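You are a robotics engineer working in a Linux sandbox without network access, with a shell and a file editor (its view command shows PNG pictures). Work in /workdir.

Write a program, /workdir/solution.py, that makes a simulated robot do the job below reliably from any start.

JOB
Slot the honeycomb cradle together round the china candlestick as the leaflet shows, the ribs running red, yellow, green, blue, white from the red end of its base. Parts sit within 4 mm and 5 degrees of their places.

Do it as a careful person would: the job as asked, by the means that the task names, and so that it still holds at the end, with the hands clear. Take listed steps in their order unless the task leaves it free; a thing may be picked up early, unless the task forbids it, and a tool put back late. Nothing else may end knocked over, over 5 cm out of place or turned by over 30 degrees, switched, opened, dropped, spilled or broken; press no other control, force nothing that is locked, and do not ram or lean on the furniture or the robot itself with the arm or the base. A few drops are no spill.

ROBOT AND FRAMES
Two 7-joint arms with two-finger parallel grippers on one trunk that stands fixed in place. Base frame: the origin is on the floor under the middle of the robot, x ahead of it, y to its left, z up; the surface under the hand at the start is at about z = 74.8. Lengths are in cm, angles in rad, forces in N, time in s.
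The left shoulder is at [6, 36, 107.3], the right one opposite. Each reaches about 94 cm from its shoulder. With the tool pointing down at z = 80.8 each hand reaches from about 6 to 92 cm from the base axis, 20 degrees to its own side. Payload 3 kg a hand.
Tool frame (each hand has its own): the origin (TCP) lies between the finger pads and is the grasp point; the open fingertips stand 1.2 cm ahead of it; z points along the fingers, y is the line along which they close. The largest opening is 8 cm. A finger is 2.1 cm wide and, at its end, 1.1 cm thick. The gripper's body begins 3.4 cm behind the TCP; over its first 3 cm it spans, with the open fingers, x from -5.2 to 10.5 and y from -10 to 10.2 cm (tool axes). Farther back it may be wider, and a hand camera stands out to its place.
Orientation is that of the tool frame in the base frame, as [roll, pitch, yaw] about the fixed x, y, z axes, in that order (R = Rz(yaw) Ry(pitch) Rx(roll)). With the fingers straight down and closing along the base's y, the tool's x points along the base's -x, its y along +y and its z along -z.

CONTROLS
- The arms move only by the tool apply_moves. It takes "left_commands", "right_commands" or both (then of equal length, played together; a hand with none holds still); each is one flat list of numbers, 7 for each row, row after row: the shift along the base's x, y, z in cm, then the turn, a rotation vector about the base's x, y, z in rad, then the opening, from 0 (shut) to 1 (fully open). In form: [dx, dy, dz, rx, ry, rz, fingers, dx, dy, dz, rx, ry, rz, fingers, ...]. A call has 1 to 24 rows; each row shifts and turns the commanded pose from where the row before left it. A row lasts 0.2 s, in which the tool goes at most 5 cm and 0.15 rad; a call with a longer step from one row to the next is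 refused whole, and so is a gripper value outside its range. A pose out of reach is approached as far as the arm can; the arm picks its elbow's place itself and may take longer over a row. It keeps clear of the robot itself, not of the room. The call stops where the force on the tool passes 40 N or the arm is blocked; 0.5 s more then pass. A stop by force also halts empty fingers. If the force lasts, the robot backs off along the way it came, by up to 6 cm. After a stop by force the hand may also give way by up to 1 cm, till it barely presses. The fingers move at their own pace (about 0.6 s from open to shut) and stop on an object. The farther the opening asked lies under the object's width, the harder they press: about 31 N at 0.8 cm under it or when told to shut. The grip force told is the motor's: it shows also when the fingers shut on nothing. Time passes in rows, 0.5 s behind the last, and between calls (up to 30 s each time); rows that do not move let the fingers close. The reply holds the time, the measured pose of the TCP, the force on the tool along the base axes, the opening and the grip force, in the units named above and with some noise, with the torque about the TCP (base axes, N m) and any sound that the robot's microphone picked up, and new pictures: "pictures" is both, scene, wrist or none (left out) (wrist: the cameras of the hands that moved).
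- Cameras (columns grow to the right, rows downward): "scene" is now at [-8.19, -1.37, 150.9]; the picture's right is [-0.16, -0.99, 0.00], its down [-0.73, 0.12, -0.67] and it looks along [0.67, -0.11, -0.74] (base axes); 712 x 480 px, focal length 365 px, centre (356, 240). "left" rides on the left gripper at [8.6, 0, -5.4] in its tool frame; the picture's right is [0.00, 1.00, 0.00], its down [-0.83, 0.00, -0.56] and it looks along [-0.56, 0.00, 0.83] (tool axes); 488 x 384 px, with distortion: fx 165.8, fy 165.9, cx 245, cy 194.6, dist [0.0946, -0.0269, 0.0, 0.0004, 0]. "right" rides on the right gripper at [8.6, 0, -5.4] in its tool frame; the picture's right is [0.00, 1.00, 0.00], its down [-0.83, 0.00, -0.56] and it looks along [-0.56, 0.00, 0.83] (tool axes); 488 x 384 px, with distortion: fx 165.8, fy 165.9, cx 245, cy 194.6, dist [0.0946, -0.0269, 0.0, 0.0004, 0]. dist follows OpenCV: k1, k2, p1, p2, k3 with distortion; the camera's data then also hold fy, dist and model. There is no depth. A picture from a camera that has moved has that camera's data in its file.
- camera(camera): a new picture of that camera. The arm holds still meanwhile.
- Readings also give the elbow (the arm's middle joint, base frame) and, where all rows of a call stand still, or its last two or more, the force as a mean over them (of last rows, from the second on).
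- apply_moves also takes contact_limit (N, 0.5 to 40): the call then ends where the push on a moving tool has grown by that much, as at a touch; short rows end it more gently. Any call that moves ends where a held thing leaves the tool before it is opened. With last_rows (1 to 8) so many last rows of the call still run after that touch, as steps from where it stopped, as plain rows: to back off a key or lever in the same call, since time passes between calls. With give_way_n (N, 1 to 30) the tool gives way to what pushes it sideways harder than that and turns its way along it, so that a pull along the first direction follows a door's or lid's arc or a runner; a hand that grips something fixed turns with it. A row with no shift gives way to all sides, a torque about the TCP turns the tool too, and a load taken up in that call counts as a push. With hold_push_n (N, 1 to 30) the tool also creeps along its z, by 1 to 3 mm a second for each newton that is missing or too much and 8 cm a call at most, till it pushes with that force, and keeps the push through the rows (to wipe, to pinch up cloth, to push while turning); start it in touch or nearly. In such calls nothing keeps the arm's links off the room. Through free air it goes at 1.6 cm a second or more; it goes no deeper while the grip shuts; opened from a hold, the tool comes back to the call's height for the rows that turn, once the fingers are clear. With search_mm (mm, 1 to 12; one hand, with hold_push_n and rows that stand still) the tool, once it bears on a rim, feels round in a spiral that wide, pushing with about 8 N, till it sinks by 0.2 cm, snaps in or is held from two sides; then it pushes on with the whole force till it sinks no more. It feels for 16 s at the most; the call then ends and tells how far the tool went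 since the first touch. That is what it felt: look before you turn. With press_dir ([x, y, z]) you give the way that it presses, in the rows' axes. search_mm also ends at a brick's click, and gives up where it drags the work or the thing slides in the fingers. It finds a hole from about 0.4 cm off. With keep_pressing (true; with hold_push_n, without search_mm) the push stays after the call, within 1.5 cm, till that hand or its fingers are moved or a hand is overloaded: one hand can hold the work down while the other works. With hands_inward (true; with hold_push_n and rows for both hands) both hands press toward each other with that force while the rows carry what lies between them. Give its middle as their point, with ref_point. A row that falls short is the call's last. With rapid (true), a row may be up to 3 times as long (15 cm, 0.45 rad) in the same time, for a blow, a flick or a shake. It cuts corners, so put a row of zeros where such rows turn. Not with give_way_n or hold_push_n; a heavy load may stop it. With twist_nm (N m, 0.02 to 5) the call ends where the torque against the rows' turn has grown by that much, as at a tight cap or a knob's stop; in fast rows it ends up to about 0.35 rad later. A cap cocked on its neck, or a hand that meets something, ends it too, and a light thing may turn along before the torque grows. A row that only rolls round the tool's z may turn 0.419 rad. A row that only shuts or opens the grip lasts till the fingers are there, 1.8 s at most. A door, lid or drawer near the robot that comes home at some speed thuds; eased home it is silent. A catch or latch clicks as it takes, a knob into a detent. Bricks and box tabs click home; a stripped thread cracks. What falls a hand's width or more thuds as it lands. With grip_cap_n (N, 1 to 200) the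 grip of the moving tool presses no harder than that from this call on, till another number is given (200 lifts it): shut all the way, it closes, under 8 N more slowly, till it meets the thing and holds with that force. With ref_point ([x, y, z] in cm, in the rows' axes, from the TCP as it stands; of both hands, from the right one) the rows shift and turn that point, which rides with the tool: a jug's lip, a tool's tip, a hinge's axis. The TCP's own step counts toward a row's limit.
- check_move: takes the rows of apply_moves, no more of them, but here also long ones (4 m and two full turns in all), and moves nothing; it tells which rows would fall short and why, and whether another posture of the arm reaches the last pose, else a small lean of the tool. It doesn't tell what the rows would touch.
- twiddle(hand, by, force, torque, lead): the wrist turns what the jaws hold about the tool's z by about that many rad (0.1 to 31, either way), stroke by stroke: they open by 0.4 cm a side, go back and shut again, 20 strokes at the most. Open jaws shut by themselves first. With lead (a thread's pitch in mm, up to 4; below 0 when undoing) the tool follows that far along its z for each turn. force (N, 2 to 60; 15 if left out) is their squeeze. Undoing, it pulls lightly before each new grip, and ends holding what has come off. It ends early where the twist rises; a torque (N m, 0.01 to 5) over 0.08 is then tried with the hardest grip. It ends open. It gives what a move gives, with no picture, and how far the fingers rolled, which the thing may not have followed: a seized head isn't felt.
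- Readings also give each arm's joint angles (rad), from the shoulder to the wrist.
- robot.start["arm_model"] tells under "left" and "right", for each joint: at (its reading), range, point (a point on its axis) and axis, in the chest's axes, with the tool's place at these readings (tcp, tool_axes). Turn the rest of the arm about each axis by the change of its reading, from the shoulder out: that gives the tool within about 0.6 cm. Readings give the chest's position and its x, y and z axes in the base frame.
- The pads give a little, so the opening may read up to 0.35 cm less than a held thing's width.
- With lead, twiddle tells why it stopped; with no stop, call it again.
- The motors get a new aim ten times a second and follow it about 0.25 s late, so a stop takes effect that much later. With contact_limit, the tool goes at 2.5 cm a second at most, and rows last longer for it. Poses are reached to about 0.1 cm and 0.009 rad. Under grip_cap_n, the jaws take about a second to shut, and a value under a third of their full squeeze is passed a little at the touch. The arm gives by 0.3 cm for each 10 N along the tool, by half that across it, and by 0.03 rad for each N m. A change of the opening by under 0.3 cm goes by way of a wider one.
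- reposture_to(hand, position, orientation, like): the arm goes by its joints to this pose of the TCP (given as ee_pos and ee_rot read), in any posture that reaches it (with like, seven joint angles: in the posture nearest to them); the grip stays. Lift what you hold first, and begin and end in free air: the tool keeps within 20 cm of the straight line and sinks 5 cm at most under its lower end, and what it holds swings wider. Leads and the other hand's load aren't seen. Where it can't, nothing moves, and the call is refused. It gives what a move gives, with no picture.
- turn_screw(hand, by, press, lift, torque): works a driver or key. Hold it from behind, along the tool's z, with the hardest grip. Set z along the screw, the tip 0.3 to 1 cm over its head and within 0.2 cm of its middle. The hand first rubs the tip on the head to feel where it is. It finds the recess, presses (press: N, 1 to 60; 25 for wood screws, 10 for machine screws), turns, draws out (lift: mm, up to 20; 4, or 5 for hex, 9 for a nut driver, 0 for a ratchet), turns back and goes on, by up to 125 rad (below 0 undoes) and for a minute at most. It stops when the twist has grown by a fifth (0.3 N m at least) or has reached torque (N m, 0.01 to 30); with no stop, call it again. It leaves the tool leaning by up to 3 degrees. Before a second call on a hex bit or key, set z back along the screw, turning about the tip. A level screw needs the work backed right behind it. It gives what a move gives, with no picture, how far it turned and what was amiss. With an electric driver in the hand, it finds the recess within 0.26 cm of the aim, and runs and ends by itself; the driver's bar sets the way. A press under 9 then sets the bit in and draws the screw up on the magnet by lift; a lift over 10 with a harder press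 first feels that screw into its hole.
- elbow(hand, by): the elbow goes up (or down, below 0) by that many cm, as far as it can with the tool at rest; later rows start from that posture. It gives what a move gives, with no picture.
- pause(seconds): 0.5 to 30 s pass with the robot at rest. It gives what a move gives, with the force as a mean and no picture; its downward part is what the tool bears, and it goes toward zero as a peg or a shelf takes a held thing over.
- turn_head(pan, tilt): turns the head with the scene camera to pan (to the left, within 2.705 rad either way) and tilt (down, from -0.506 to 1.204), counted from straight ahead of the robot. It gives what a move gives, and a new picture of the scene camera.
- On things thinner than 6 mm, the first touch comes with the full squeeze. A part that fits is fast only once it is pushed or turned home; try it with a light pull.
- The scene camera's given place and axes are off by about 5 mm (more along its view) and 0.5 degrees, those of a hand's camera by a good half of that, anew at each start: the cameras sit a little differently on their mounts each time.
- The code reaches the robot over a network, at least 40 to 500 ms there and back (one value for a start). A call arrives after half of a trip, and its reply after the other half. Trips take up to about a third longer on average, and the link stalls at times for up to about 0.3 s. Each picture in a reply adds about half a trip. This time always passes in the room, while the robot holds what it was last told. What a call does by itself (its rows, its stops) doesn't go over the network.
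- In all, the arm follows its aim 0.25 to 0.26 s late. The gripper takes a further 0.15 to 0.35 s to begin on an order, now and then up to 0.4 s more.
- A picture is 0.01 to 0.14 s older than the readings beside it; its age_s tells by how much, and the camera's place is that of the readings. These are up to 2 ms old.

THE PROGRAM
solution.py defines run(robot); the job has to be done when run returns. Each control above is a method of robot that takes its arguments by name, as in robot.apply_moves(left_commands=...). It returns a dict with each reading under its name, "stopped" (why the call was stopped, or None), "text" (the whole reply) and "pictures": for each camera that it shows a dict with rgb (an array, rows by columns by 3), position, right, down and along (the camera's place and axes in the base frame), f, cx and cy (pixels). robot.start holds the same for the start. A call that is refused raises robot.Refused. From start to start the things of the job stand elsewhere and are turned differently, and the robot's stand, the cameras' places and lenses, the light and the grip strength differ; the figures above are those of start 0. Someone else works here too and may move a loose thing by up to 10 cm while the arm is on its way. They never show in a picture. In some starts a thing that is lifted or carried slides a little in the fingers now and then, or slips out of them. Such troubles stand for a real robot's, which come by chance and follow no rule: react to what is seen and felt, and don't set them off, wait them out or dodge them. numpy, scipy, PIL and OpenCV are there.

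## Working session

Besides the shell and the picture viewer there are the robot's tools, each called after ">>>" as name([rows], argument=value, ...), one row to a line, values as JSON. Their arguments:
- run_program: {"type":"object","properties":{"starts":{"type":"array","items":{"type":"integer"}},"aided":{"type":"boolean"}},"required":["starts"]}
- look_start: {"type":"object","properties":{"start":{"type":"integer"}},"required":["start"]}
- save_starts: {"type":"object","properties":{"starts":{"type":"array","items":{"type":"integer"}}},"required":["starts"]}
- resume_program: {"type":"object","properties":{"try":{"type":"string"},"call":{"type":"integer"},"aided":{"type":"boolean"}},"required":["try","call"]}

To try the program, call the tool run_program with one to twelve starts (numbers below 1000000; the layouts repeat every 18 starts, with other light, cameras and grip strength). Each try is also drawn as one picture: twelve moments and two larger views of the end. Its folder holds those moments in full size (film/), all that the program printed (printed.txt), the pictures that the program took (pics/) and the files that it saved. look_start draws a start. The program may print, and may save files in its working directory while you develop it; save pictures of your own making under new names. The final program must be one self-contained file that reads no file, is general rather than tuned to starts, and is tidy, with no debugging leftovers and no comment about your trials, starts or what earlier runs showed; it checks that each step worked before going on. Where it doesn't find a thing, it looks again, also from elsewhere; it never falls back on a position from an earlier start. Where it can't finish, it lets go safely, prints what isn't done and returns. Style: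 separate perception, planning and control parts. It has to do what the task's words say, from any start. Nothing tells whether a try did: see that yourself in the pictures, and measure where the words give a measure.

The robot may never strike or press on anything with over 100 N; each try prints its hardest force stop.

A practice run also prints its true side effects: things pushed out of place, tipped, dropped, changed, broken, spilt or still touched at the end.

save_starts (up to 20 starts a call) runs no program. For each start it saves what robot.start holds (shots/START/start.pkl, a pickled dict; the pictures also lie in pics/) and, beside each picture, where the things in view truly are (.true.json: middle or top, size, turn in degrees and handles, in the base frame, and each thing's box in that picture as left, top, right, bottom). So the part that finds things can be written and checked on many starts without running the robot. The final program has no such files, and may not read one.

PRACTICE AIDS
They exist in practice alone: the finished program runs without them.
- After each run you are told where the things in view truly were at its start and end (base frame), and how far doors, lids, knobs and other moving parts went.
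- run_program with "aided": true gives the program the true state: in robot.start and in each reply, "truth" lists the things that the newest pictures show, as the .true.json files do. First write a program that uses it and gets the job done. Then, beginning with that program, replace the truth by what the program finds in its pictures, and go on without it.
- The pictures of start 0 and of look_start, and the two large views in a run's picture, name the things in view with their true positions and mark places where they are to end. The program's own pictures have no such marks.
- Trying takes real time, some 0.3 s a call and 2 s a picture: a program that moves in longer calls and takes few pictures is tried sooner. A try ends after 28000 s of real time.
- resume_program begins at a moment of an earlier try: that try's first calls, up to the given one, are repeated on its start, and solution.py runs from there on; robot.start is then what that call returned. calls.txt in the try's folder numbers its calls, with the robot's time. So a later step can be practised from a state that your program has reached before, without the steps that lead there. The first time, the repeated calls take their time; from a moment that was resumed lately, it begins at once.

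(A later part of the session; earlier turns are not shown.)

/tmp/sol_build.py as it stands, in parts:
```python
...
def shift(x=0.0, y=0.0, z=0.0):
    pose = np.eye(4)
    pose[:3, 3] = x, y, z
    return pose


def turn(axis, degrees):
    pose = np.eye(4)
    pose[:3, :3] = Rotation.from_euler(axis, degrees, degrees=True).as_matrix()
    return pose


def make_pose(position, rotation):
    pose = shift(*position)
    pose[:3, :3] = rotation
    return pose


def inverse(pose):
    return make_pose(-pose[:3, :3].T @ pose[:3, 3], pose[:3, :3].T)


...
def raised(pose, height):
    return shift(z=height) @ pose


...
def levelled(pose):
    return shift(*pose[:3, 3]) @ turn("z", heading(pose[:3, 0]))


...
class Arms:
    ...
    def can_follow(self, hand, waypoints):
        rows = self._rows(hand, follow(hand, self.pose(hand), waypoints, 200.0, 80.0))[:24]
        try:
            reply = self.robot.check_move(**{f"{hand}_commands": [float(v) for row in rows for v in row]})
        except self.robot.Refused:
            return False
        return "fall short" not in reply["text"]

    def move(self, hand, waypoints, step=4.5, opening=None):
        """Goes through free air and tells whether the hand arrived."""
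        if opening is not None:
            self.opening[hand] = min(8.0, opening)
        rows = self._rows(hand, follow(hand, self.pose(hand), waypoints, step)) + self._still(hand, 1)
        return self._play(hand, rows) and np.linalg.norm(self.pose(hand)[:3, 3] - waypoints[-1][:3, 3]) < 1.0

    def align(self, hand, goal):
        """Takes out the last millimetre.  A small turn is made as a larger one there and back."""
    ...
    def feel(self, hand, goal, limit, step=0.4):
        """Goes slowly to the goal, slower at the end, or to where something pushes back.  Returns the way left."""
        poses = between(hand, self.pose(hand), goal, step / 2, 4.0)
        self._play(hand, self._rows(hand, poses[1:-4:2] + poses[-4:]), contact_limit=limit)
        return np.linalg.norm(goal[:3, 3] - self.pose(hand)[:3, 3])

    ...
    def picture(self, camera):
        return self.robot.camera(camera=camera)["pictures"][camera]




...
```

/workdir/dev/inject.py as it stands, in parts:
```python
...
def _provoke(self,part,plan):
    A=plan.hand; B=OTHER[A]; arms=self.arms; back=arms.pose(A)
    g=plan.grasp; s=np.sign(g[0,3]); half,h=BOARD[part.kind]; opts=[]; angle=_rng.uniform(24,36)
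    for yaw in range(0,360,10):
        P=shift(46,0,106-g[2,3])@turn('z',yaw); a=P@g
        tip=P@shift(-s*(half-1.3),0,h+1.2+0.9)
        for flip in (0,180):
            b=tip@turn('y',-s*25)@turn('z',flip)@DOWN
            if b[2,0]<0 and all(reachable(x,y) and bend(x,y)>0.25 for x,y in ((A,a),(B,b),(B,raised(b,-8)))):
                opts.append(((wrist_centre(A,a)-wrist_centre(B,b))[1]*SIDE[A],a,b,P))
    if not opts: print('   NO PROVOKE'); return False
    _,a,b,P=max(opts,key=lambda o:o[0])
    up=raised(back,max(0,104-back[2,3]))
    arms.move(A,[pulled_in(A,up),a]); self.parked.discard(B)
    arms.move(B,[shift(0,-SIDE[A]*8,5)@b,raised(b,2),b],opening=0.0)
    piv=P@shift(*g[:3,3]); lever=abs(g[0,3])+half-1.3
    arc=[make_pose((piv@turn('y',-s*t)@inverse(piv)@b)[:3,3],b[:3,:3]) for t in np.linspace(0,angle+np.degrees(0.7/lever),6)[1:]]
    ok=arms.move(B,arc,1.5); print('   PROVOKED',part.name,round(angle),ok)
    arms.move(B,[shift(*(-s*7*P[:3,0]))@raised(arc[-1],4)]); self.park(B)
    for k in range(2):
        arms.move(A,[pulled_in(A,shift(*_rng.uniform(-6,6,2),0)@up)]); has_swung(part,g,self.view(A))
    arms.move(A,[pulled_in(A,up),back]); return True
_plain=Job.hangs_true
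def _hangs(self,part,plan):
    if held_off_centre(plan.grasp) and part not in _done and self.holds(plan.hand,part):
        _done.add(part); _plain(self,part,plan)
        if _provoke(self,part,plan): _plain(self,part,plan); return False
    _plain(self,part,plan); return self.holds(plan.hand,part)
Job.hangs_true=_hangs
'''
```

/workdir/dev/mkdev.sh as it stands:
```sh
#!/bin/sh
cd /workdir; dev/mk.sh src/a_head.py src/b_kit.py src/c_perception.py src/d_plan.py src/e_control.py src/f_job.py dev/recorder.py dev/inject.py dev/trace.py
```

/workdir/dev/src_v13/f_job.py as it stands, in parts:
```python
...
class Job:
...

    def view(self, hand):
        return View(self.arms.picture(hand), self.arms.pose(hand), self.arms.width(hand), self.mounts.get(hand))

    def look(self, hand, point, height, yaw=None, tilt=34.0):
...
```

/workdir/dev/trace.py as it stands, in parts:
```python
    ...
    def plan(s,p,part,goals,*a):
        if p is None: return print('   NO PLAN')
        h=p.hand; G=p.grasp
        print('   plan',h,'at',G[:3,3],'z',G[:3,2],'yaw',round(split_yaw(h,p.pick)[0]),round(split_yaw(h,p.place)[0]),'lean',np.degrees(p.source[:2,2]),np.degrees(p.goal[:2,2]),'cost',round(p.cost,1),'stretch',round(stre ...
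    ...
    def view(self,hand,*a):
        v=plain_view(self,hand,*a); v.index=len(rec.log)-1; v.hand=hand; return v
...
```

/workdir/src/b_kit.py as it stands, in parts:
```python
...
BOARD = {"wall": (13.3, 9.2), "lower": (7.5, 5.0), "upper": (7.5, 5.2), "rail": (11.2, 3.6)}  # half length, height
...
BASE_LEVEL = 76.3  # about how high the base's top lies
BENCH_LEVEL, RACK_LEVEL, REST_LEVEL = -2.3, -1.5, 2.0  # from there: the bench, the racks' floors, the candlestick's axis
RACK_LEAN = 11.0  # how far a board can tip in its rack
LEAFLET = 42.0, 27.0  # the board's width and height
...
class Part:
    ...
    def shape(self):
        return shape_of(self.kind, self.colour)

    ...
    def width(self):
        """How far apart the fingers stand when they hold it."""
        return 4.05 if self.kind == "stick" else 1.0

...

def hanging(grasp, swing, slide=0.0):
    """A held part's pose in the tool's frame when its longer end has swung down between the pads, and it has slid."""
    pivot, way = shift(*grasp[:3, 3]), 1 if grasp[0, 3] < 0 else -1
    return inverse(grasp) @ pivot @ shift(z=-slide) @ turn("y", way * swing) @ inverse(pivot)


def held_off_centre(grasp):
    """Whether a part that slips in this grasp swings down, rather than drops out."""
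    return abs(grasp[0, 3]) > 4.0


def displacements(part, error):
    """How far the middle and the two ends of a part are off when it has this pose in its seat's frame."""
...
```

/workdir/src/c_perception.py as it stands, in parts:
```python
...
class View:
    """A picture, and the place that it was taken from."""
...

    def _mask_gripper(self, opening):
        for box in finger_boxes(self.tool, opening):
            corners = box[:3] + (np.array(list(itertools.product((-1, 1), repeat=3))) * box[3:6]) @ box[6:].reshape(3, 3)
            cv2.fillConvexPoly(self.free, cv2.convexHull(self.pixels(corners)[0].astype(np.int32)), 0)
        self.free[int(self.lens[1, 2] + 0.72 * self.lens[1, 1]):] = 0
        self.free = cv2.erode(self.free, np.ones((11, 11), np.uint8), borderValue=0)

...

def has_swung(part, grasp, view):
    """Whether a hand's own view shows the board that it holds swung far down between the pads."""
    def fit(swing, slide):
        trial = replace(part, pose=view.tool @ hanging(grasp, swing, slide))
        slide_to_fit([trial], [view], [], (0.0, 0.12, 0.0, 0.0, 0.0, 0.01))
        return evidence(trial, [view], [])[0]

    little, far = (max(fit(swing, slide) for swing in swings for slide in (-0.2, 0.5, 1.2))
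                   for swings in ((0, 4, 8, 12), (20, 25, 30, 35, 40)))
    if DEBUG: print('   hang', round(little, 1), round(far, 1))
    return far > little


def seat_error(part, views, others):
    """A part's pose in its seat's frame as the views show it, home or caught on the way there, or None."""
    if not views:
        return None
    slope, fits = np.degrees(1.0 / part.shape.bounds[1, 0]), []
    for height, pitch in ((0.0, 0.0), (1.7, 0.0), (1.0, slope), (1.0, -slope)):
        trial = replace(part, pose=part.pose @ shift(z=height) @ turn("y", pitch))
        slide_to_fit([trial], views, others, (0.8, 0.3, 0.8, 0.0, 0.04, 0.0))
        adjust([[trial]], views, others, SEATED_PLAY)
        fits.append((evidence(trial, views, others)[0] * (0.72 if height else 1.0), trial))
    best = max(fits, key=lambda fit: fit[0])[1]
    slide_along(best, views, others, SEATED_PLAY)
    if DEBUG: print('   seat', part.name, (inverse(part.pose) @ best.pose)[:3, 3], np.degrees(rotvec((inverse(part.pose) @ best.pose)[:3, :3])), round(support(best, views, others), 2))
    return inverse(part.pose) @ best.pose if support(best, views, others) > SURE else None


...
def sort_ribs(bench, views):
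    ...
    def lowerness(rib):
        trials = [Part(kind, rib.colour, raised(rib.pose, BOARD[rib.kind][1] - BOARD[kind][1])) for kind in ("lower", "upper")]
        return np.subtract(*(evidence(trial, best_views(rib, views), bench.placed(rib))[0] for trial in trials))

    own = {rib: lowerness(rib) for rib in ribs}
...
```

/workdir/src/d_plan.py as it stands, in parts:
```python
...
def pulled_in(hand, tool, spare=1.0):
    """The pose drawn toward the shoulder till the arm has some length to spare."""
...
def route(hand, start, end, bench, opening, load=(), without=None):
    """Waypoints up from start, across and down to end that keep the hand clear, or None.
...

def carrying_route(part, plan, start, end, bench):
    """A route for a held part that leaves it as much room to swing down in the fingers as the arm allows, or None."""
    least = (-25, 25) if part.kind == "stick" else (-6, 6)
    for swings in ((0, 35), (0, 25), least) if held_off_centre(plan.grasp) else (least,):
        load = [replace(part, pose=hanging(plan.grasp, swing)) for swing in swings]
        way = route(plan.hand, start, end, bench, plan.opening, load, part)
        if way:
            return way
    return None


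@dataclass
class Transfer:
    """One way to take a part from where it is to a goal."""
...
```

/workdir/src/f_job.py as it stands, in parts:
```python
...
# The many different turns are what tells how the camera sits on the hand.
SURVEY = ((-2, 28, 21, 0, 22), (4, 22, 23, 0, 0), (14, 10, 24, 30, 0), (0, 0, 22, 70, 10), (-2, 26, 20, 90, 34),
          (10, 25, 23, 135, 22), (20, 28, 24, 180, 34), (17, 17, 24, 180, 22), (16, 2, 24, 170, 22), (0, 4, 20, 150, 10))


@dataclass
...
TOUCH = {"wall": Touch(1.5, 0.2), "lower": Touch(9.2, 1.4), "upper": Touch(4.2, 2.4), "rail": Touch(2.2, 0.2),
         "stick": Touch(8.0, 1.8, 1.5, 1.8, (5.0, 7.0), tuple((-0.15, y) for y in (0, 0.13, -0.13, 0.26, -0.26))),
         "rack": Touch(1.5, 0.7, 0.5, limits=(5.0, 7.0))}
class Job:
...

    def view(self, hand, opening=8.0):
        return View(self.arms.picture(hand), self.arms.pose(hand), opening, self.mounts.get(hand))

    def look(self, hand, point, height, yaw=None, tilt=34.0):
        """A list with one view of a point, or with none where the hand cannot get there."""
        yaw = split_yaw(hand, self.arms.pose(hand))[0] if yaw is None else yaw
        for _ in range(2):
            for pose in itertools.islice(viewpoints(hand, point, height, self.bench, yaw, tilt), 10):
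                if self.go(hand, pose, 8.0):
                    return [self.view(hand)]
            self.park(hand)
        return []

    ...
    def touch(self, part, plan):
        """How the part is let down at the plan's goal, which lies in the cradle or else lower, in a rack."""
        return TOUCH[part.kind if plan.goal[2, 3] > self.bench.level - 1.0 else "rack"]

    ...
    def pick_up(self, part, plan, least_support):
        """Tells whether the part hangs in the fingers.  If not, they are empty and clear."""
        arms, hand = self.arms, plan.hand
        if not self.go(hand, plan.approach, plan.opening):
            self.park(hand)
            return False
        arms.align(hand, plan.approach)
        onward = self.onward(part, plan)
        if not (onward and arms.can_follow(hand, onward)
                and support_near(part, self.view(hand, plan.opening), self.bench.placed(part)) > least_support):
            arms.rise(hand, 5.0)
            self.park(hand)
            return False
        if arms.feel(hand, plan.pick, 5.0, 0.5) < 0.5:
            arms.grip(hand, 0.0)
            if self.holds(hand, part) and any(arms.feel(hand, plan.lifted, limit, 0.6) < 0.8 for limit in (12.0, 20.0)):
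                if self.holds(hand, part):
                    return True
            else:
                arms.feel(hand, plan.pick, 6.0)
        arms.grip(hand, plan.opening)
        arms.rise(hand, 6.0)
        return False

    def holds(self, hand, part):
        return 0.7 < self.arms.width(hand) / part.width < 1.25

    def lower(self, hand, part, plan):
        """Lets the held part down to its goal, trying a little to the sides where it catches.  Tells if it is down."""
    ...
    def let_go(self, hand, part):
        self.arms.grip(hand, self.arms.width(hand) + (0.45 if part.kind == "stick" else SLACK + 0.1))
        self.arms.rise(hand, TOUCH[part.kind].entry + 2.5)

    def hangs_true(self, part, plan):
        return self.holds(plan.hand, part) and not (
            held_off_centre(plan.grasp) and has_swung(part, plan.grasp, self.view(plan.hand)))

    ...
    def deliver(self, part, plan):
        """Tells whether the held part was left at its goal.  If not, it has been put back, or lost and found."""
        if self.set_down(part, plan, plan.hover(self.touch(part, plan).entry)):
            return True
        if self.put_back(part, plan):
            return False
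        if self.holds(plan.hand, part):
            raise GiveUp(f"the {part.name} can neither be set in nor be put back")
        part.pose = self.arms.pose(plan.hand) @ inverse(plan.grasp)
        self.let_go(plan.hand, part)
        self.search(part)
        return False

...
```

```bash
cd /workdir && sed -n '120,165p' runs/026_start99/dev.txt | cut -c1-150,190-260; echo; grep -n "PROVOKED\|FAILED\|Stopped\|=====" runs/026_start93/dev.txt
```

```text
  #153 247.1 l lower n24 [86.12, 23.18, 90.55] F [-1.9, 0.0, 0.6] [-0.14, -0.02, 0.02] w 0.91 43.9 q [ 0.   1.   0.2  1.  -0.2  1.  -1.3] stopped in rl changed by as much as was asked; the commanded pose now lies on the r
  #154 248.4 l lower n22 [86.18, 23.33, 90.27] F [-0.2, 0.7, 1.2] [-0.03, 0.01, -0.01] w 0.91 44.0 q [ 0.   1.   0.2  1.  -0.2  1.  -1.3] stopped in r changed by as much as was asked; the commanded pose now lies on the ro
  #155 249.9 l lower n4 [86.08, 23.31, 90.92] F [0.1, -0.4, -0.6] [-0.04, -0.04, 0.02] w 0.91 44.2 q [ 0.   1.   0.2  1.  -0.2  1.  -1.3] 
  #156 251.7 l lower n5 [86.88, 23.46, 90.9] F [-0.8, -0.1, -1.3] [0.08, 0.19, -0.19] w 0.91 43.6 q [ 0.   1.   0.2  0.9 -0.2  1.1 -1.3] stopped in rochanged by as much as was asked; the commanded pose now lies on the row
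  #157 253.0 l lower n23 [86.84, 23.52, 90.37] F [-2.1, 0.5, 0.0] [-0.14, 0.32, -0.33] w 0.91 44.0 q [ 0.   1.   0.2  0.9 -0.2  1.  -1.3] stopped in r changed by as much as was asked; the commanded pose now lies on the ro
  #158 254.3 l lower n22 [86.89, 23.59, 90.19] F [-2.2, -0.7, -1.0] [-0.13, 0.26, -0.24] w 0.91 43.7 q [ 0.   1.1  0.2  0.9 -0.2  1.  -1.3] stopped inol changed by as much as was asked; the commanded pose now lies on the 
  #159 255.7 l lower n4 [86.83, 23.47, 90.71] F [-3.0, -1.1, -1.2] [0.14, 0.47, -0.37] w 0.93 44.0 q [ 0.   1.   0.2  0.9 -0.2  1.  -1.3] 
  #160 257.4 l lower n4 [87.12, 23.25, 90.86] F [-1.2, -0.7, 0.7] [0.05, 0.2, -0.2] w 0.93 43.6 q [ 0.1  1.1  0.2  0.9 -0.2  1.1 -1.3] stopped in row anged by as much as was asked; the commanded pose now lies on the row's
  #161 258.6 l lower n23 [87.06, 23.25, 90.47] F [-1.0, 0.6, -0.1] [-0.16, 0.21, -0.13] w 0.93 44.1 q [ 0.1  1.1  0.2  0.9 -0.2  1.1 -1.3] stopped in l changed by as much as was asked; the commanded pose now lies on the r
  #162 259.9 l lower n22 [87.13, 23.24, 90.3] F [-0.5, -0.7, 0.8] [-0.23, 0.17, -0.18] w 0.93 44.4 q [ 0.   1.1  0.2  0.9 -0.2  1.1 -1.4] stopped in r changed by as much as was asked; the commanded pose now lies on the ro
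  #163 261.4 l lower n4 [87.05, 23.23, 91.02] F [-1.9, 0.5, -0.2] [0.07, 0.28, -0.29] w 0.93 43.7 q [ 0.1  1.1  0.2  0.9 -0.2  1.1 -1.3] 
  #164 262.2 l lower n1 [86.98, 23.28, 91.0] F [-3.5, 0.0, -0.2] [0.06, 0.64, -0.58] w 0.92 44.1 q [ 0.   1.1  0.2  0.9 -0.2  1.1 -1.3] 
  #165 263.6 l lower n23 [87.03, 23.3, 90.28] F [-2.6, -0.6, -0.7] [-0.18, 0.34, -0.38] w 0.92 44.2 q [ 0.   1.1  0.2  0.9 -0.2  1.1 -1.3] stopped in l changed by as much as was asked; the commanded pose now lies on the r
  #166 264.9 l lower n21 [87.02, 23.44, 90.08] F [-1.2, -0.2, -0.2] [-0.03, 0.2, -0.18] w 0.93 44.2 q [ 0.   1.1  0.2  0.9 -0.2  1.1 -1.4] stopped in l changed by as much as was asked; the commanded pose now lies on the r
  #167 266.3 l lower n4 [87.04, 23.42, 90.8] F [-1.4, 0.3, -0.3] [0.08, 0.24, -0.26] w 0.93 44.4 q [ 0.   1.1  0.2  0.9 -0.2  1.1 -1.4] 
  #168 267.7 l lower n3 [87.17, 23.38, 90.78] F [-0.6, -0.8, -2.4] [0.02, 0.32, -0.3] w 0.93 43.9 q [ 0.   1.1  0.2  0.9 -0.2  1.1 -1.4] stopped in rochanged by as much as was asked; the commanded pose now lies on the row
  #169 269.1 l lower n22 [87.06, 23.32, 90.16] F [-2.2, -0.1, -0.1] [-0.06, 0.31, -0.3] w 0.93 44.5 q [ 0.   1.1  0.2  0.9 -0.2  1.1 -1.3] stopped in l changed by as much as was asked; the commanded pose now lies on the r
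  #170 270.4 l lower n21 [87.14, 23.42, 89.85] F [-1.4, -1.0, -0.3] [-0.12, 0.33, -0.33] w 0.93 44.3 q [ 0.   1.1  0.2  0.9 -0.2  1.  -1.4] stopped inol changed by as much as was asked; the commanded pose now lies on the 
  #171 271.9 l lower n4 [87.1, 23.38, 90.44] F [-3.5, 0.2, -1.6] [0.13, 0.63, -0.58] w 0.93 44.4 q [ 0.   1.1  0.2  0.9 -0.2  1.1 -1.3] 
  #172 273.1 l lower n3 [87.14, 23.67, 90.43] F [-5.9, -1.7, 0.6] [-0.2, 0.88, -0.92] w 0.97 44.1 q [ 0.   1.1  0.2  0.9 -0.2  1.  -1.3] 
  #173 274.6 l lower n22 [87.08, 23.93, 89.84] F [-1.8, -0.1, 0.1] [-0.06, 0.31, -0.36] w 0.93 44.3 q [ 0.   1.1  0.2  0.9 -0.2  1.  -1.4] stopped in l changed by as much as was asked; the commanded pose now lies on the r
  #174 275.9 l lower n20 [87.08, 23.99, 89.54] F [-1.6, 0.1, -0.1] [-0.06, 0.23, -0.26] w 0.93 43.5 q [ 0.   1.1  0.2  0.9 -0.2  1.  -1.4] stopped in l changed by as much as was asked; the commanded pose now lies on the r
  #175 277.4 l lower n4 [87.02, 23.87, 90.14] F [-3.0, 0.3, 0.1] [0.1, 0.42, -0.43] w 0.93 44.3 q [ 0.   1.1  0.2  0.9 -0.2  1.  -1.4] 
  #176 279.0 l lower n5 [87.22, 22.83, 90.25] F [-5.1, 0.3, 0.3] [0.13, 0.84, -0.84] w 0.94 43.8 q [ 0.1  1.1  0.2  0.9 -0.2  1.1 -1.3] 
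  #177 280.2 l lower n21 [87.17, 22.82, 89.89] F [-1.9, 0.0, -1.0] [-0.08, 0.24, -0.28] w 0.93 43.8 q [ 0.1  1.1  0.2  0.9 -0.2  1.1 -1.3] stopped in l changed by as much as was asked; the commanded pose now lies on the r
  #178 281.6 l lower n20 [87.23, 22.88, 89.38] F [-1.1, -0.6, -0.2] [-0.07, 0.24, -0.28] w 0.91 44.0 q [ 0.   1.1  0.2  0.8 -0.2  1.1 -1.4] stopped inol changed by as much as was asked; the commanded pose now lies on the 
  #179 283.1 l lower n4 [87.16, 22.81, 90.06] F [-0.9, 0.5, -1.3] [0.13, 0.24, -0.27] w 0.91 44.1 q [ 0.1  1.1  0.2  0.8 -0.2  1.1 -1.3] 
  #180 284.9 l lower n6 [87.12, 24.08, 90.03] F [-5.6, -2.3, -0.7] [-0.18, 0.73, -0.76] w 0.93 44.0 q [ 0.   1.1  0.2  0.9 -0.2  1.  -1.4] 
  #181 286.3 l lower n21 [87.13, 24.27, 89.44] F [-1.6, -0.5, -0.5] [-0.04, 0.23, -0.26] w 0.93 44.4 q [ 0.   1.1  0.2  0.9 -0.2  1.  -1.4] stopped inol changed by as much as was asked; the commanded pose now lies on the 
  #182 287.6 l lower n19 [87.08, 24.24, 89.24] F [-2.5, -0.9, 0.2] [0.05, 0.24, -0.26] w 0.93 44.7 q [ 0.   1.1  0.2  0.9 -0.2  1.  -1.4] stopped in r changed by as much as was asked; the commanded pose now lies on the ro
  #183 289.0 l lower n4 [87.12, 24.37, 90.03] F [-2.3, 0.4, -0.3] [0.06, 0.3, -0.3] w 0.93 44.2 q [ 0.   1.1  0.2  0.9 -0.2  1.  -1.4] 
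  #184 291.1 l lower n7 [87.13, 22.23, 89.89] F [-4.5, 2.2, 0.3] [0.2, 0.61, -0.63] w 0.94 44.0 q [ 0.1  1.1  0.2  0.9 -0.2  1.1 -1.3] 
  #185 292.4 l lower n20 [87.17, 22.09, 89.38] F [-3.1, -0.3, 0.5] [-0.08, 0.38, -0.47] w 0.94 43.6 q [ 0.1  1.1  0.2  0.9 -0.2  1.1 -1.3] stopped in l changed by as much as was asked; the commanded pose now lies on the r
  #186 293.8 l lower n19 [87.18, 22.3, 88.91] F [-1.9, 0.5, 0.3] [-0.05, 0.25, -0.24] w 0.94 44.0 q [ 0.1  1.1  0.2  0.9 -0.2  1.  -1.3] stopped in rochanged by as much as was asked; the commanded pose now lies on the row
  #187 295.3 l lower n4 [87.19, 22.42, 89.71] F [-2.2, 0.3, -0.6] [0.01, 0.29, -0.33] w 0.94 44.1 q [ 0.1  1.1  0.2  0.9 -0.2  1.1 -1.3] 
  #188 296.2 l lower n1 [87.19, 22.12, 89.72] F [-3.7, 0.6, 1.5] [-0.23, 0.57, -0.69] w 0.93 43.9 q [ 0.1  1.1  0.2  0.9 -0.2  1.1 -1.3] 
  #189 297.8 l lower n20 [87.21, 22.33, 88.82] F [-1.1, 0.2, -0.3] [0.0, 0.2, -0.2] w 0.91 44.3 q [ 0.1  1.1  0.2  0.8 -0.2  1.1 -1.3] stopped in row anged by as much as was asked; the commanded pose now lies on the row's
  #190 299.3 l lower n18 [87.22, 22.45, 88.23] F [-1.3, -0.1, -0.5] [-0.05, 0.03, -0.02] w 0.91 44.0 q [ 0.1  1.1  0.2  0.9 -0.2  1.  -1.3] stopped inol changed by as much as was asked; the commanded pose now lies on the 
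   FAILED lower
  #191 302.5 l put_back n12 [85.6, 23.22, 93.75] F [-0.2, -0.4, -0.2] [0.05, 0.03, -0.01] w 0.91 43.6 q [ 0.   0.9  0.2  1.1 -0.2  1.  -1.3] 
Stopped: the side wall can neither be set in nor be put back.  Not in place: side wall, red lower rib, yellow lower rib, green lower rib, blue lower rpper rib, yellow upper rib, green upper rib, blue upper rib, white uppe
  #192 305.1 l  n24 [85.56, 23.18, 90.01] F [-0.7, -0.3, -0.2] [-0.03, -0.03, -0.02] w 0.91 44.1 q [ 0.   1.   0.2  1.1 -0.3  1.  -1.3] stopped in rowhanged by as much as was asked; the commanded pose now lies on the row'
  #193 306.7 l  n3 [85.56, 23.16, 90.01] F [-0.05, 0.04, 0.07] [0.0, 0.02, 0.02] w 1.73 0.2 q [ 0.   1.   0.2  1.1 -0.3  1.  -1.3] 
  #194 309.1 l  n9 [85.55, 23.22, 102.12] F [-1.2, 1.2, -0.1] [-0.03, -0.02, 0.01] w 1.73 0.1 q [ 0.   0.9  0.2  0.9 -0.2  1.2 -1.3] 
  #196 315.5 l park n24 [58.59, 12.68, 117.25] F [0.3, 0.1, 0.4] [-0.01, 0.0, -0.02] w 8.0 0.1 q [ 0.3  0.   0.1  1.8 -0.   1.3  0.4] 
  #197 318.1 l park n10 [37.03, 40.27, 116.92] F [-0.31, 0.66, -0.05] [0.01, -0.01, 0.01] w 8.0 0.0 q [ 0.1 -0.8 -0.2  2.5 -0.1  1.4 -0. ] 

46:===== fit ['side wall']
71:===== fit ['side wall']
95:===== fit ['red lower rib']
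115:   PROVOKED red lower rib 32 True
172:   FAILED lower
181:   FAILED deliver
210:===== fit ['yellow lower rib']
230:   PROVOKED yellow lower rib 36 True
286:   FAILED lower
330:   FAILED lower
332:Stopped: the yellow lower rib can neither be set in nor be put back.  Not in place: yellow lower rib, green lower rib, blue lower rib, white lower rib, candlestick, red upper rib, yellow upper rib, green upper rib, blue upper rib, white upper rib, top rail, top rail
```

```bash
cd /workdir && cp -r src dev/src_v14_vision && python - <<'EOF'
import re
p='src/c_perception.py'; s=open(p).read()
a=s.index('def has_swung'); b=s.index('def seat_error')
s=s[:a]+s[b:]
s=s.replace('''            corners = box[:3] + (np.array(list(itertools.product((-1, 1), repeat=3))) * box[3:6]) @ box[6:].reshape(3, 3)
''','''            corners = box[:3] + (signs * box[3:6]) @ box[6:].reshape(3, 3)
''').replace('''    def _mask_gripper(self, opening):
''','''    def _mask_gripper(self, opening):
        signs = np.array(list(itertools.product((-1, 1), repeat=3)))
''')
s=s.replace('''        trials = [Part(kind, rib.colour, raised(rib.pose, BOARD[rib.kind][1] - BOARD[kind][1])) for kind in ("lower", "upper")]
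''','''        trials = [Part(kind, rib.colour, raised(rib.pose, BOARD[rib.kind][1] - BOARD[kind][1]))
                  for kind in ("lower", "upper")]
''')
open(p,'w').write(s)

p='src/b_kit.py'; s=open(p).read()
s=s.replace('''def hanging(grasp, swing, slide=0.0):
    """A held part's pose in the tool's frame when its longer end has swung down between the pads, and it has slid."""
    pivot, way = shift(*grasp[:3, 3]), 1 if grasp[0, 3] < 0 else -1
    return inverse(grasp) @ pivot @ shift(z=-slide) @ turn("y", way * swing) @ inverse(pivot)


def held_off_centre(grasp):
    """Whether a part that slips in this grasp swings down, rather than drops out."""
    return abs(grasp[0, 3]) > 4.0


''','')
s=s.replace('''BENCH_LEVEL, RACK_LEVEL, REST_LEVEL = -2.3, -1.5, 2.0  # from there: the bench, the racks' floors, the candlestick's axis
''','''BENCH_LEVEL, RACK_LEVEL = -2.3, -1.5  # from there: the bench, and the racks' floors
REST_LEVEL = 2.0  # from there too: the axis of the candlestick on its rest
''')
open(p,'w').write(s)

p='src/d_plan.py'; s=open(p).read()
a=s.index('def carrying_route'); b=s.index('@dataclass\nclass Transfer')
s=s[:a]+'''def swings(grasp):
    """How far the longer end of a part held in this grasp may swing down if it slips, the most first."""
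    return (35, 25) if abs(grasp[0, 3]) > 4.0 else ()


def swung(grasp, point, angle):
    """The motion, in a held part's frame, in which its longer end goes down by an angle about a point."""
    return shift(*point) @ turn("y", -np.copysign(1, grasp[0, 3]) * angle) @ inverse(shift(*point))


def carrying_route(part, plan, start, end, bench):
    """A route for a held part that leaves it as much room to swing between the pads as the arm allows, or None."""
    grasp, sag = plan.grasp, 25 if part.kind == "stick" else 6
    for swing in (*swings(grasp), sag):
        load = [replace(part, pose=inverse(grasp) @ swung(grasp, grasp[:3, 3], angle)) for angle in (-sag, swing)]
        way = route(plan.hand, start, end, bench, plan.opening, load, part)
        if way:
            return way
    return None


def ways_back(part, plan):
    """Descents of the tool that stand a held part where it was, the best first.

    They follow an arc about the lower corner of its longer end, which rights it if that end hangs down."""
    grasp = plan.grasp
    corner = -np.copysign(part.shape.bounds[1, 0], grasp[0, 3]), 0, 0
    for swing, goal in itertools.product((*swings(grasp), 0), (levelled(plan.source), plan.source)):
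        arc = [(swung(grasp, corner, share * swing) @ grasp)[:3, 3] + (0, 0, lift)
               for share, lift in ((1, 3.5), (1, 1.0), (0.66, 0.6), (0.33, 0.3), (0, -0.2))]
        yield [goal @ make_pose(point, grasp[:3, :3]) for point in arc]


'''+s[b:]
open(p,'w').write(s)

p='src/f_job.py'; s=open(p).read()
s=s.replace('''    def view(self, hand, opening=8.0):
        return View(self.arms.picture(hand), self.arms.pose(hand), opening, self.mounts.get(hand))
''','''    def view(self, hand):
        return View(self.arms.picture(hand), self.arms.pose(hand), self.arms.width(hand), self.mounts.get(hand))
''').replace("self.view(hand, plan.opening)","self.view(hand)")
s=s.replace('''SURVEY = ((-2, 28, 21, 0, 22), (4, 22, 23, 0, 0), (14, 10, 24, 30, 0), (0, 0, 22, 70, 10), (-2, 26, 20, 90, 34),
          (10, 25, 23, 135, 22), (20, 28, 24, 180, 34), (17, 17, 24, 180, 22), (16, 2, 24, 170, 22), (0, 4, 20, 150, 10))
''','''SURVEY = ((-2, 28, 21, 0, 22), (4, 22, 23, 0, 0), (14, 10, 24, 30, 0), (0, 0, 22, 70, 10),
          (-2, 26, 20, 90, 34), (10, 25, 23, 135, 22), (20, 28, 24, 180, 34), (17, 17, 24, 180, 22),
          (16, 2, 24, 170, 22), (0, 4, 20, 150, 10))
''')
a=s.index('    def hangs_true'); b=s.index('        if self.holds(plan.hand, part):\n            raise GiveUp')
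s=s[:a]+'''    def carry_over(self, part, plan, descent):
        """Takes the held part across to above the first of some poses.  Tells whether it is there and still held."""
        arms, hand = self.arms, plan.hand
        way = self.holds(hand, part) and carrying_route(part, plan, arms.pose(hand), descent[0], self.bench)
        return (way and arms.can_follow(hand, way + descent[1:]) and arms.move(hand, way[:-1], 3.0)
                and self.holds(hand, part))

    def set_down(self, part, plan):
        """Takes the held part to its goal and tells whether it is down there.  An end that hangs low is felt."""
        arms, hand, hover = self.arms, plan.hand, plan.hover(self.touch(part, plan).entry)
        if not (self.carry_over(part, plan, [hover]) and any(arms.feel(hand, hover, 4.0, 0.6) < 0.7 for _ in range(2))):
            return False
        arms.align(hand, hover)
        if self.lower(hand, part, plan) and self.holds(hand, part):
            self.let_go(hand, part)
            return True
        arms.feel(hand, hover, 20.0, 0.6)
        return False

    def put_back(self, part, plan):
        """Stands the held part where it was, and tells whether it is down there."""
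        arms, hand = self.arms, plan.hand
        for descent in ways_back(part, plan):
            if self.carry_over(part, plan, descent):
                for pose in descent:
                    arms.feel(hand, pose, 10.0)
                if arms.feel(hand, descent[-1], 6.0) < TOUCH["rack"].near_enough and self.holds(hand, part):
                    self.let_go(hand, part)
                    return True
        return False

    def deliver(self, part, plan):
        """Tells whether the held part was left at its goal.  If not, it has been put back, or lost and found."""
        if self.set_down(part, plan):
            return True
        if self.put_back(part, plan):
            return False
'''+s[b:]
open(p,'w').write(s)
EOF
cat dev/trace.py; cat dev/mkdev.sh dev/mkclean.sh
```

```text
# ---------------------------------------------------------------- development trace
import time as _time
DEBUG = type('Sink', (), {'append': lambda s, x: None})()
KIND={'wall':'wall','lower':'lower','upper':'upper','rail':'rail','candlestick':'stick','cradle base':'base'}
def kind_of(t):
    for k,v in KIND.items():
        if k in t['name']: return v,(t['name'].split('-')[0] if 'taped' in t['name'] else '')
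def _report(rec, word, part, pose=None):
    pose = part.pose if pose is None else pose
    L=[t for t in rec.truth or [] if kind_of(t)==(part.kind,part.colour)]
    if pose is None or not L: return print('  ', word, part.name, 'no pose' if pose is None else pose[:3, 3])
    c=apply(pose,[0,0,BOARD[part.kind][1]/2 if part.kind in BOARD else 0]); t=min(L,key=lambda t:np.linalg.norm(t['centre']-c)); d=t['centre']-c
    print('  ',word,part.name,'true off',d,'yaw',t['yaw'],round(heading(pose[:3,0]),1),'tilt',t.get('tilt'),'!!!' if np.linalg.norm(d)>0.3 else '')
INJECT={}
exec(INJECTION)
_plain_run = run
def run(robot):
    np.set_printoptions(suppress=True,linewidth=200,precision=2,legacy='1.25')
    rec=Recorder(robot); out=sys.stdout; sys.stdout=open('dev.txt','w',buffering=1); notes=[]
    def wrap(name, after=None, tag=True):
        f=getattr(Job,name)
        def g(self,*a,**k):
            old=rec.tag; rec.job=self
            if tag: rec.tag=name
            if name in('fit','search','correct','reseat'): print('=====',name,[x.name for x in a if isinstance(x,Part)])
            if name in('search','correct','reseat'): notes.append((name,[x.name for x in a if isinstance(x,Part)][0]))
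            try: r=f(self,*a,**k)
            finally: rec.tag=old
            if after: after(self,r,*a)
            if name in('pick_up','deliver','confirm','lower') and not r: print('   FAILED',name); notes.append((name,[x.name for x in a if isinstance(x,Part)][0]))
            return r
        setattr(Job,name,g)
    def plan(s,p,part,goals,*a):
        if p is None: return print('   NO PLAN')
        h=p.hand; G=p.grasp
        print('   plan',h,'at',G[:3,3],'z',G[:3,2],'yaw',round(split_yaw(h,p.pick)[0]),round(split_yaw(h,p.place)[0]),'lean',np.degrees(p.source[:2,2]),np.degrees(p.goal[:2,2]),'cost',round(p.cost,1),'stretch',round(stretch(h,p.pick),1),round(stretch(h,p.place),1),'bend',round(bend(h,p.pick),2),round(bend(h,p.place),2))
    def surveyed(s,r):
        rec.truth=rec.known
        for p in [s.bench.base]+s.bench.parts: _report(rec,'survey',p)
        print('   mounts',[s.mounts[h][:3,3] for h in HANDS])
    for n in('park','search','lower','correct','free_rails','let_go','look_closely','reseat','put_back'): wrap(n)
    wrap('locate_base',lambda s,r:_report(rec,'located',s.bench.base)); wrap('survey',surveyed); wrap('choose',plan,False); wrap('confirm',lambda s,r,part,g:_report(rec,'prepared',part)); wrap('pick_up'); wrap('deliver')
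    wrap('fit',lambda s,r,part:_report(rec,'RESULT',part))
    cases=[]; plain_view=Job.view
    def view(self,hand,*a):
        v=plain_view(self,hand,*a); v.index=len(rec.log)-1; v.hand=hand; return v
    Job.view=view
    pp=lambda p:(p.kind,p.colour,p.pose.copy())
    vv=lambda vs:[(v.index,v.hand,v.camera.copy(),v.tool.copy()) for v in vs]
    G=globals(); f1,f2,f3=seat_error,support_near,remeasure
    def g1(part,views,others): cases.append(('seat',pp(part),vv(views),[pp(o) for o in others])); return f1(part,views,others)
    def g2(part,view,others): cases.append(('still',pp(part),vv([view]),[pp(o) for o in others])); return f2(part,view,others)
    def g3(part,views,others):
        if rec.tag=='confirm': cases.append(('settle',pp(part),vv(views),[pp(o) for o in others]))
        return f3(part,views,others)
    f5=has_swung
    def g5(part,grasp,view):
        held=replace(part,pose=view.tool@inverse(grasp)); cases.append(('hang',pp(held),vv([view]),[])); _report(rec,'hang',held)
        r=f5(part,grasp,view)
        if r: print('   SWUNG'); notes.append(('swung',part.name))
        return r
    G.update(has_swung=g5,seat_error=g1,support_near=g2,remeasure=g3)
    f4=Job.lower
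    def g4(self,hand,part,plan):
        if part.name in INJECT and np.linalg.norm(plan.goal[:2,3]-self.bench.cradle[:2,3])<10:
            off,nudging=INJECT.pop(part.name); print('   INJECT',off,nudging); plan=replace(plan,goal=plan.goal@shift(*off)); old=TOUCH[part.kind]
            self.arms.align(hand,plan.hover(old.entry))
            if not nudging: TOUCH[part.kind]=replace(old,nudges=old.nudges[:1])
            try: return f4(self,hand,part,plan)
            finally: TOUCH[part.kind]=old
        return f4(self,hand,part,plan)
    Job.lower=g4
    try: _plain_run(rec)
    finally:
        rec.save(); pickle.dump(cases,open('cases.pkl','wb')); sys.stdout.close(); sys.stdout=out
        print(notes,[l[:200] for l in open('dev.txt') if l.startswith(('Stopped','The cradle'))],rec.n,'calls',round(_time.process_time()),'s cpu')
#!/bin/sh
cd /workdir; dev/mk.sh src/a_head.py src/b_kit.py src/c_perception.py src/d_plan.py src/e_control.py src/f_job.py dev/recorder.py dev/inject.py dev/trace.py
#!/bin/sh
cd /workdir
python3 - <<'P'
parts=[]
for n in "a_head b_kit c_perception d_plan e_control f_job".split():
    lines=[l for l in open(f'src/{n}.py').read().split('\n') if 'DEBUG' not in l]
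    parts.append('\n'.join(lines).strip('\n'))
open('solution.py','w').write('\n\n\n'.join(parts)+'\n')
P
python3 -c "import solution"; wc -l solution.py; awk 'length>120{print FILENAME": "FNR": "length}' solution.py
```

```bash
cd /workdir && python - <<'EOF'
p='src/f_job.py'; s=open(p).read()
old=s[s.index("        for descent in ways_back(part, plan):"):s.index("    def deliver")]
new='''        for descent in ways_back(part, plan):
            if (self.carry_over(part, plan, descent)
                    and all(arms.feel(hand, pose, 10.0) < TOUCH["rack"].near_enough for pose in descent)
                    and self.holds(hand, part)):
                self.let_go(hand, part)
                return True
        return False

'''
s=s.replace(old,new); open(p,'w').write(s)
p='dev/trace.py'; s=open(p).read()
a=s.index("    f5=has_swung"); b=s.index("    G.update(")
s=s[:a]+s[b:].replace("has_swung=g5,","")
open(p,'w').write(s)
p='dev/inject_swing.py'; s=open(p).read()
a=s.index("    for k in range(2):"); 
s=s[:a]+'''    arms.move(A,[pulled_in(A,up),back]); return True
_plain=Job.set_down
def _set_down(self,part,plan):
    if swings(plan.grasp) and part not in _done and self.holds(plan.hand,part):
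        _done.add(part); arms=self.arms
        way=carrying_route(part,plan,arms.pose(plan.hand),plan.hover(self.touch(part,plan).entry),self.bench)
        arms.move(plan.hand,way[:1],3.0); _provoke(self,part,plan)
    return _plain(self,part,plan)
Job.set_down=_set_down
\'\'\'
'''
open(p,'w').write(s)
EOF
cp dev/inject_swing.py dev/inject.py; dev/mkdev.sh; python -c "import solution"; cat dev/t_carry.py; cat dev/recorder.py
```

```text
import sys,time,glob; sys.path.insert(0,'/workdir/dev')
from util import *
import sol
from sol import *
calls=[]; r0=sol.route
def rt(*a): w=r0(*a); calls.append(w is not None); return w
sol.route=rt
seen=set()
for f in sorted(glob.glob('/workdir/runs/01[135]*/log.pkl')):
    n=int(f.split('start')[1].split('/')[0])%18
    if n in seen: continue
    seen.add(n)
    P=truth_parts(records(f.split('/')[-2])[:24])
    b=Bench([p for p in P if p.kind=='base'][0])
    for p in b.parts:
        q=[q for q in P if (q.kind,q.colour)==(p.kind,p.colour)][0]; P.remove(q); p.pose=q.pose
    b.fixtures=[likely_leaflet(b)@np.eye(15)]; b.fixtures[0][0,0]+=6
    b.parts[:2]=sorted(b.parts[:2],key=lambda p:p.pose[0,3]); out=[]; t0=time.time()
    for p in b.parts:
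        if p.kind in('stick',): p.pose=b.cradle@seats('stick')[0]; continue
        goals=[g for g in (b.cradle@s for s in seats(p.kind,p.colour)) if not any(np.allclose(g,o.pose) for o in b.parts)]
        W=transfers(p,sorted(goals,key=lambda g:-g[0,3]),b)
        if not W: out.append('none'); p.pose=goals[0]; continue
        w=W[0]
        if held_off_centre(w.grasp):
            calls.clear(); way=carrying_route(p,w,w.lifted,w.hover(TOUCH[p.kind].entry),b); k=len(calls)
            backs=[]
            for goal in (levelled(w.source),w.source):
                calls.clear(); bk=way and carrying_route(p,w,way[-2],goal@shift(z=11)@w.grasp,b); backs.append(len(calls) if bk and reachable(w.hand,goal@w.grasp) else 'x')
            out.append(f"{p.kind[0]}{k}/{way and round(way[0][2,3]-b.level)}:{backs[0]}{backs[1]}")
        p.pose=min(goals,key=lambda g:np.linalg.norm(g[:3,3]-w.goal[:3,3]))
    print(n,b.cradle[:2,3],' '.join(out),round(time.time()-t0),flush=True)


# ---------------------------------------------------------------- development recorder
import pickle, sys
class Recorder:
    def __init__(s, robot):
        s.r = robot; s.Refused = robot.Refused; s.log = []; s.tag = ''; s.start = robot.start
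        s.truth = robot.start.get('truth'); s.n = 0; s.known = []; s.keep('start', {}, robot.start); s.last = {}
    def keep(s, name, args, o):
        e = {k: v for k, v in o.items() if k != 'pictures'}
        e['pictures'] = {c: dict(p, rgb=cv2.imencode('.png', p['rgb'])[1]) for c, p in (o.get('pictures') or {}).items()}
        if o.get('truth') is not None: 
            s.truth = o['truth']; s.known = o['truth'] + [t for t in s.known if not any(u['name'] == t['name'] and np.linalg.norm(np.subtract(u['centre'], t['centre'])) < 1 for u in o['truth'])]
        s.log.append(dict(call=name, args=args, tag=s.tag, reply=e))
    def __getattr__(s, name):
        def call(**args):
            s.n += 1
            try: o = getattr(s.r, name)(**args)
            except s.Refused as e:
                print('   REFUSED', name, e); raise
            s.keep(name, args, o)
            if name == 'apply_moves':
                h = 'left' if 'left_commands' in args else 'right'
                extra = [l for l in o['text'].split('\n') if not l.startswith(('left', 'right', 'time', 'chest', 'head'))]
                print(f"  #{s.n} {o['time_s']:.1f} {h[0]} {s.tag} n{len(args[h+'_commands'])//7}", o[h+'_ee_pos'], 'F', o.get(h+'_mean force', o[h+'_ft_force']), o[h+'_ft_torque'], 'w', o[h+'_grip_width'], o[h+'_gripper_force'], 'q', np.round(o[h+'_joint angles'], 1), ' '.join(extra)[:200])
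            if name == 'reposture_to': print('   REPOSTURE', args['hand'], o[args['hand']+'_joint angles'])
            if name == 'check_move' and 'fall short' in o['text']: print('   check', o['text'][:160].replace('\n', ' '))
            return o
        return call
    def save(s):
        pickle.dump(s.log, open('log.pkl', 'wb'))
```

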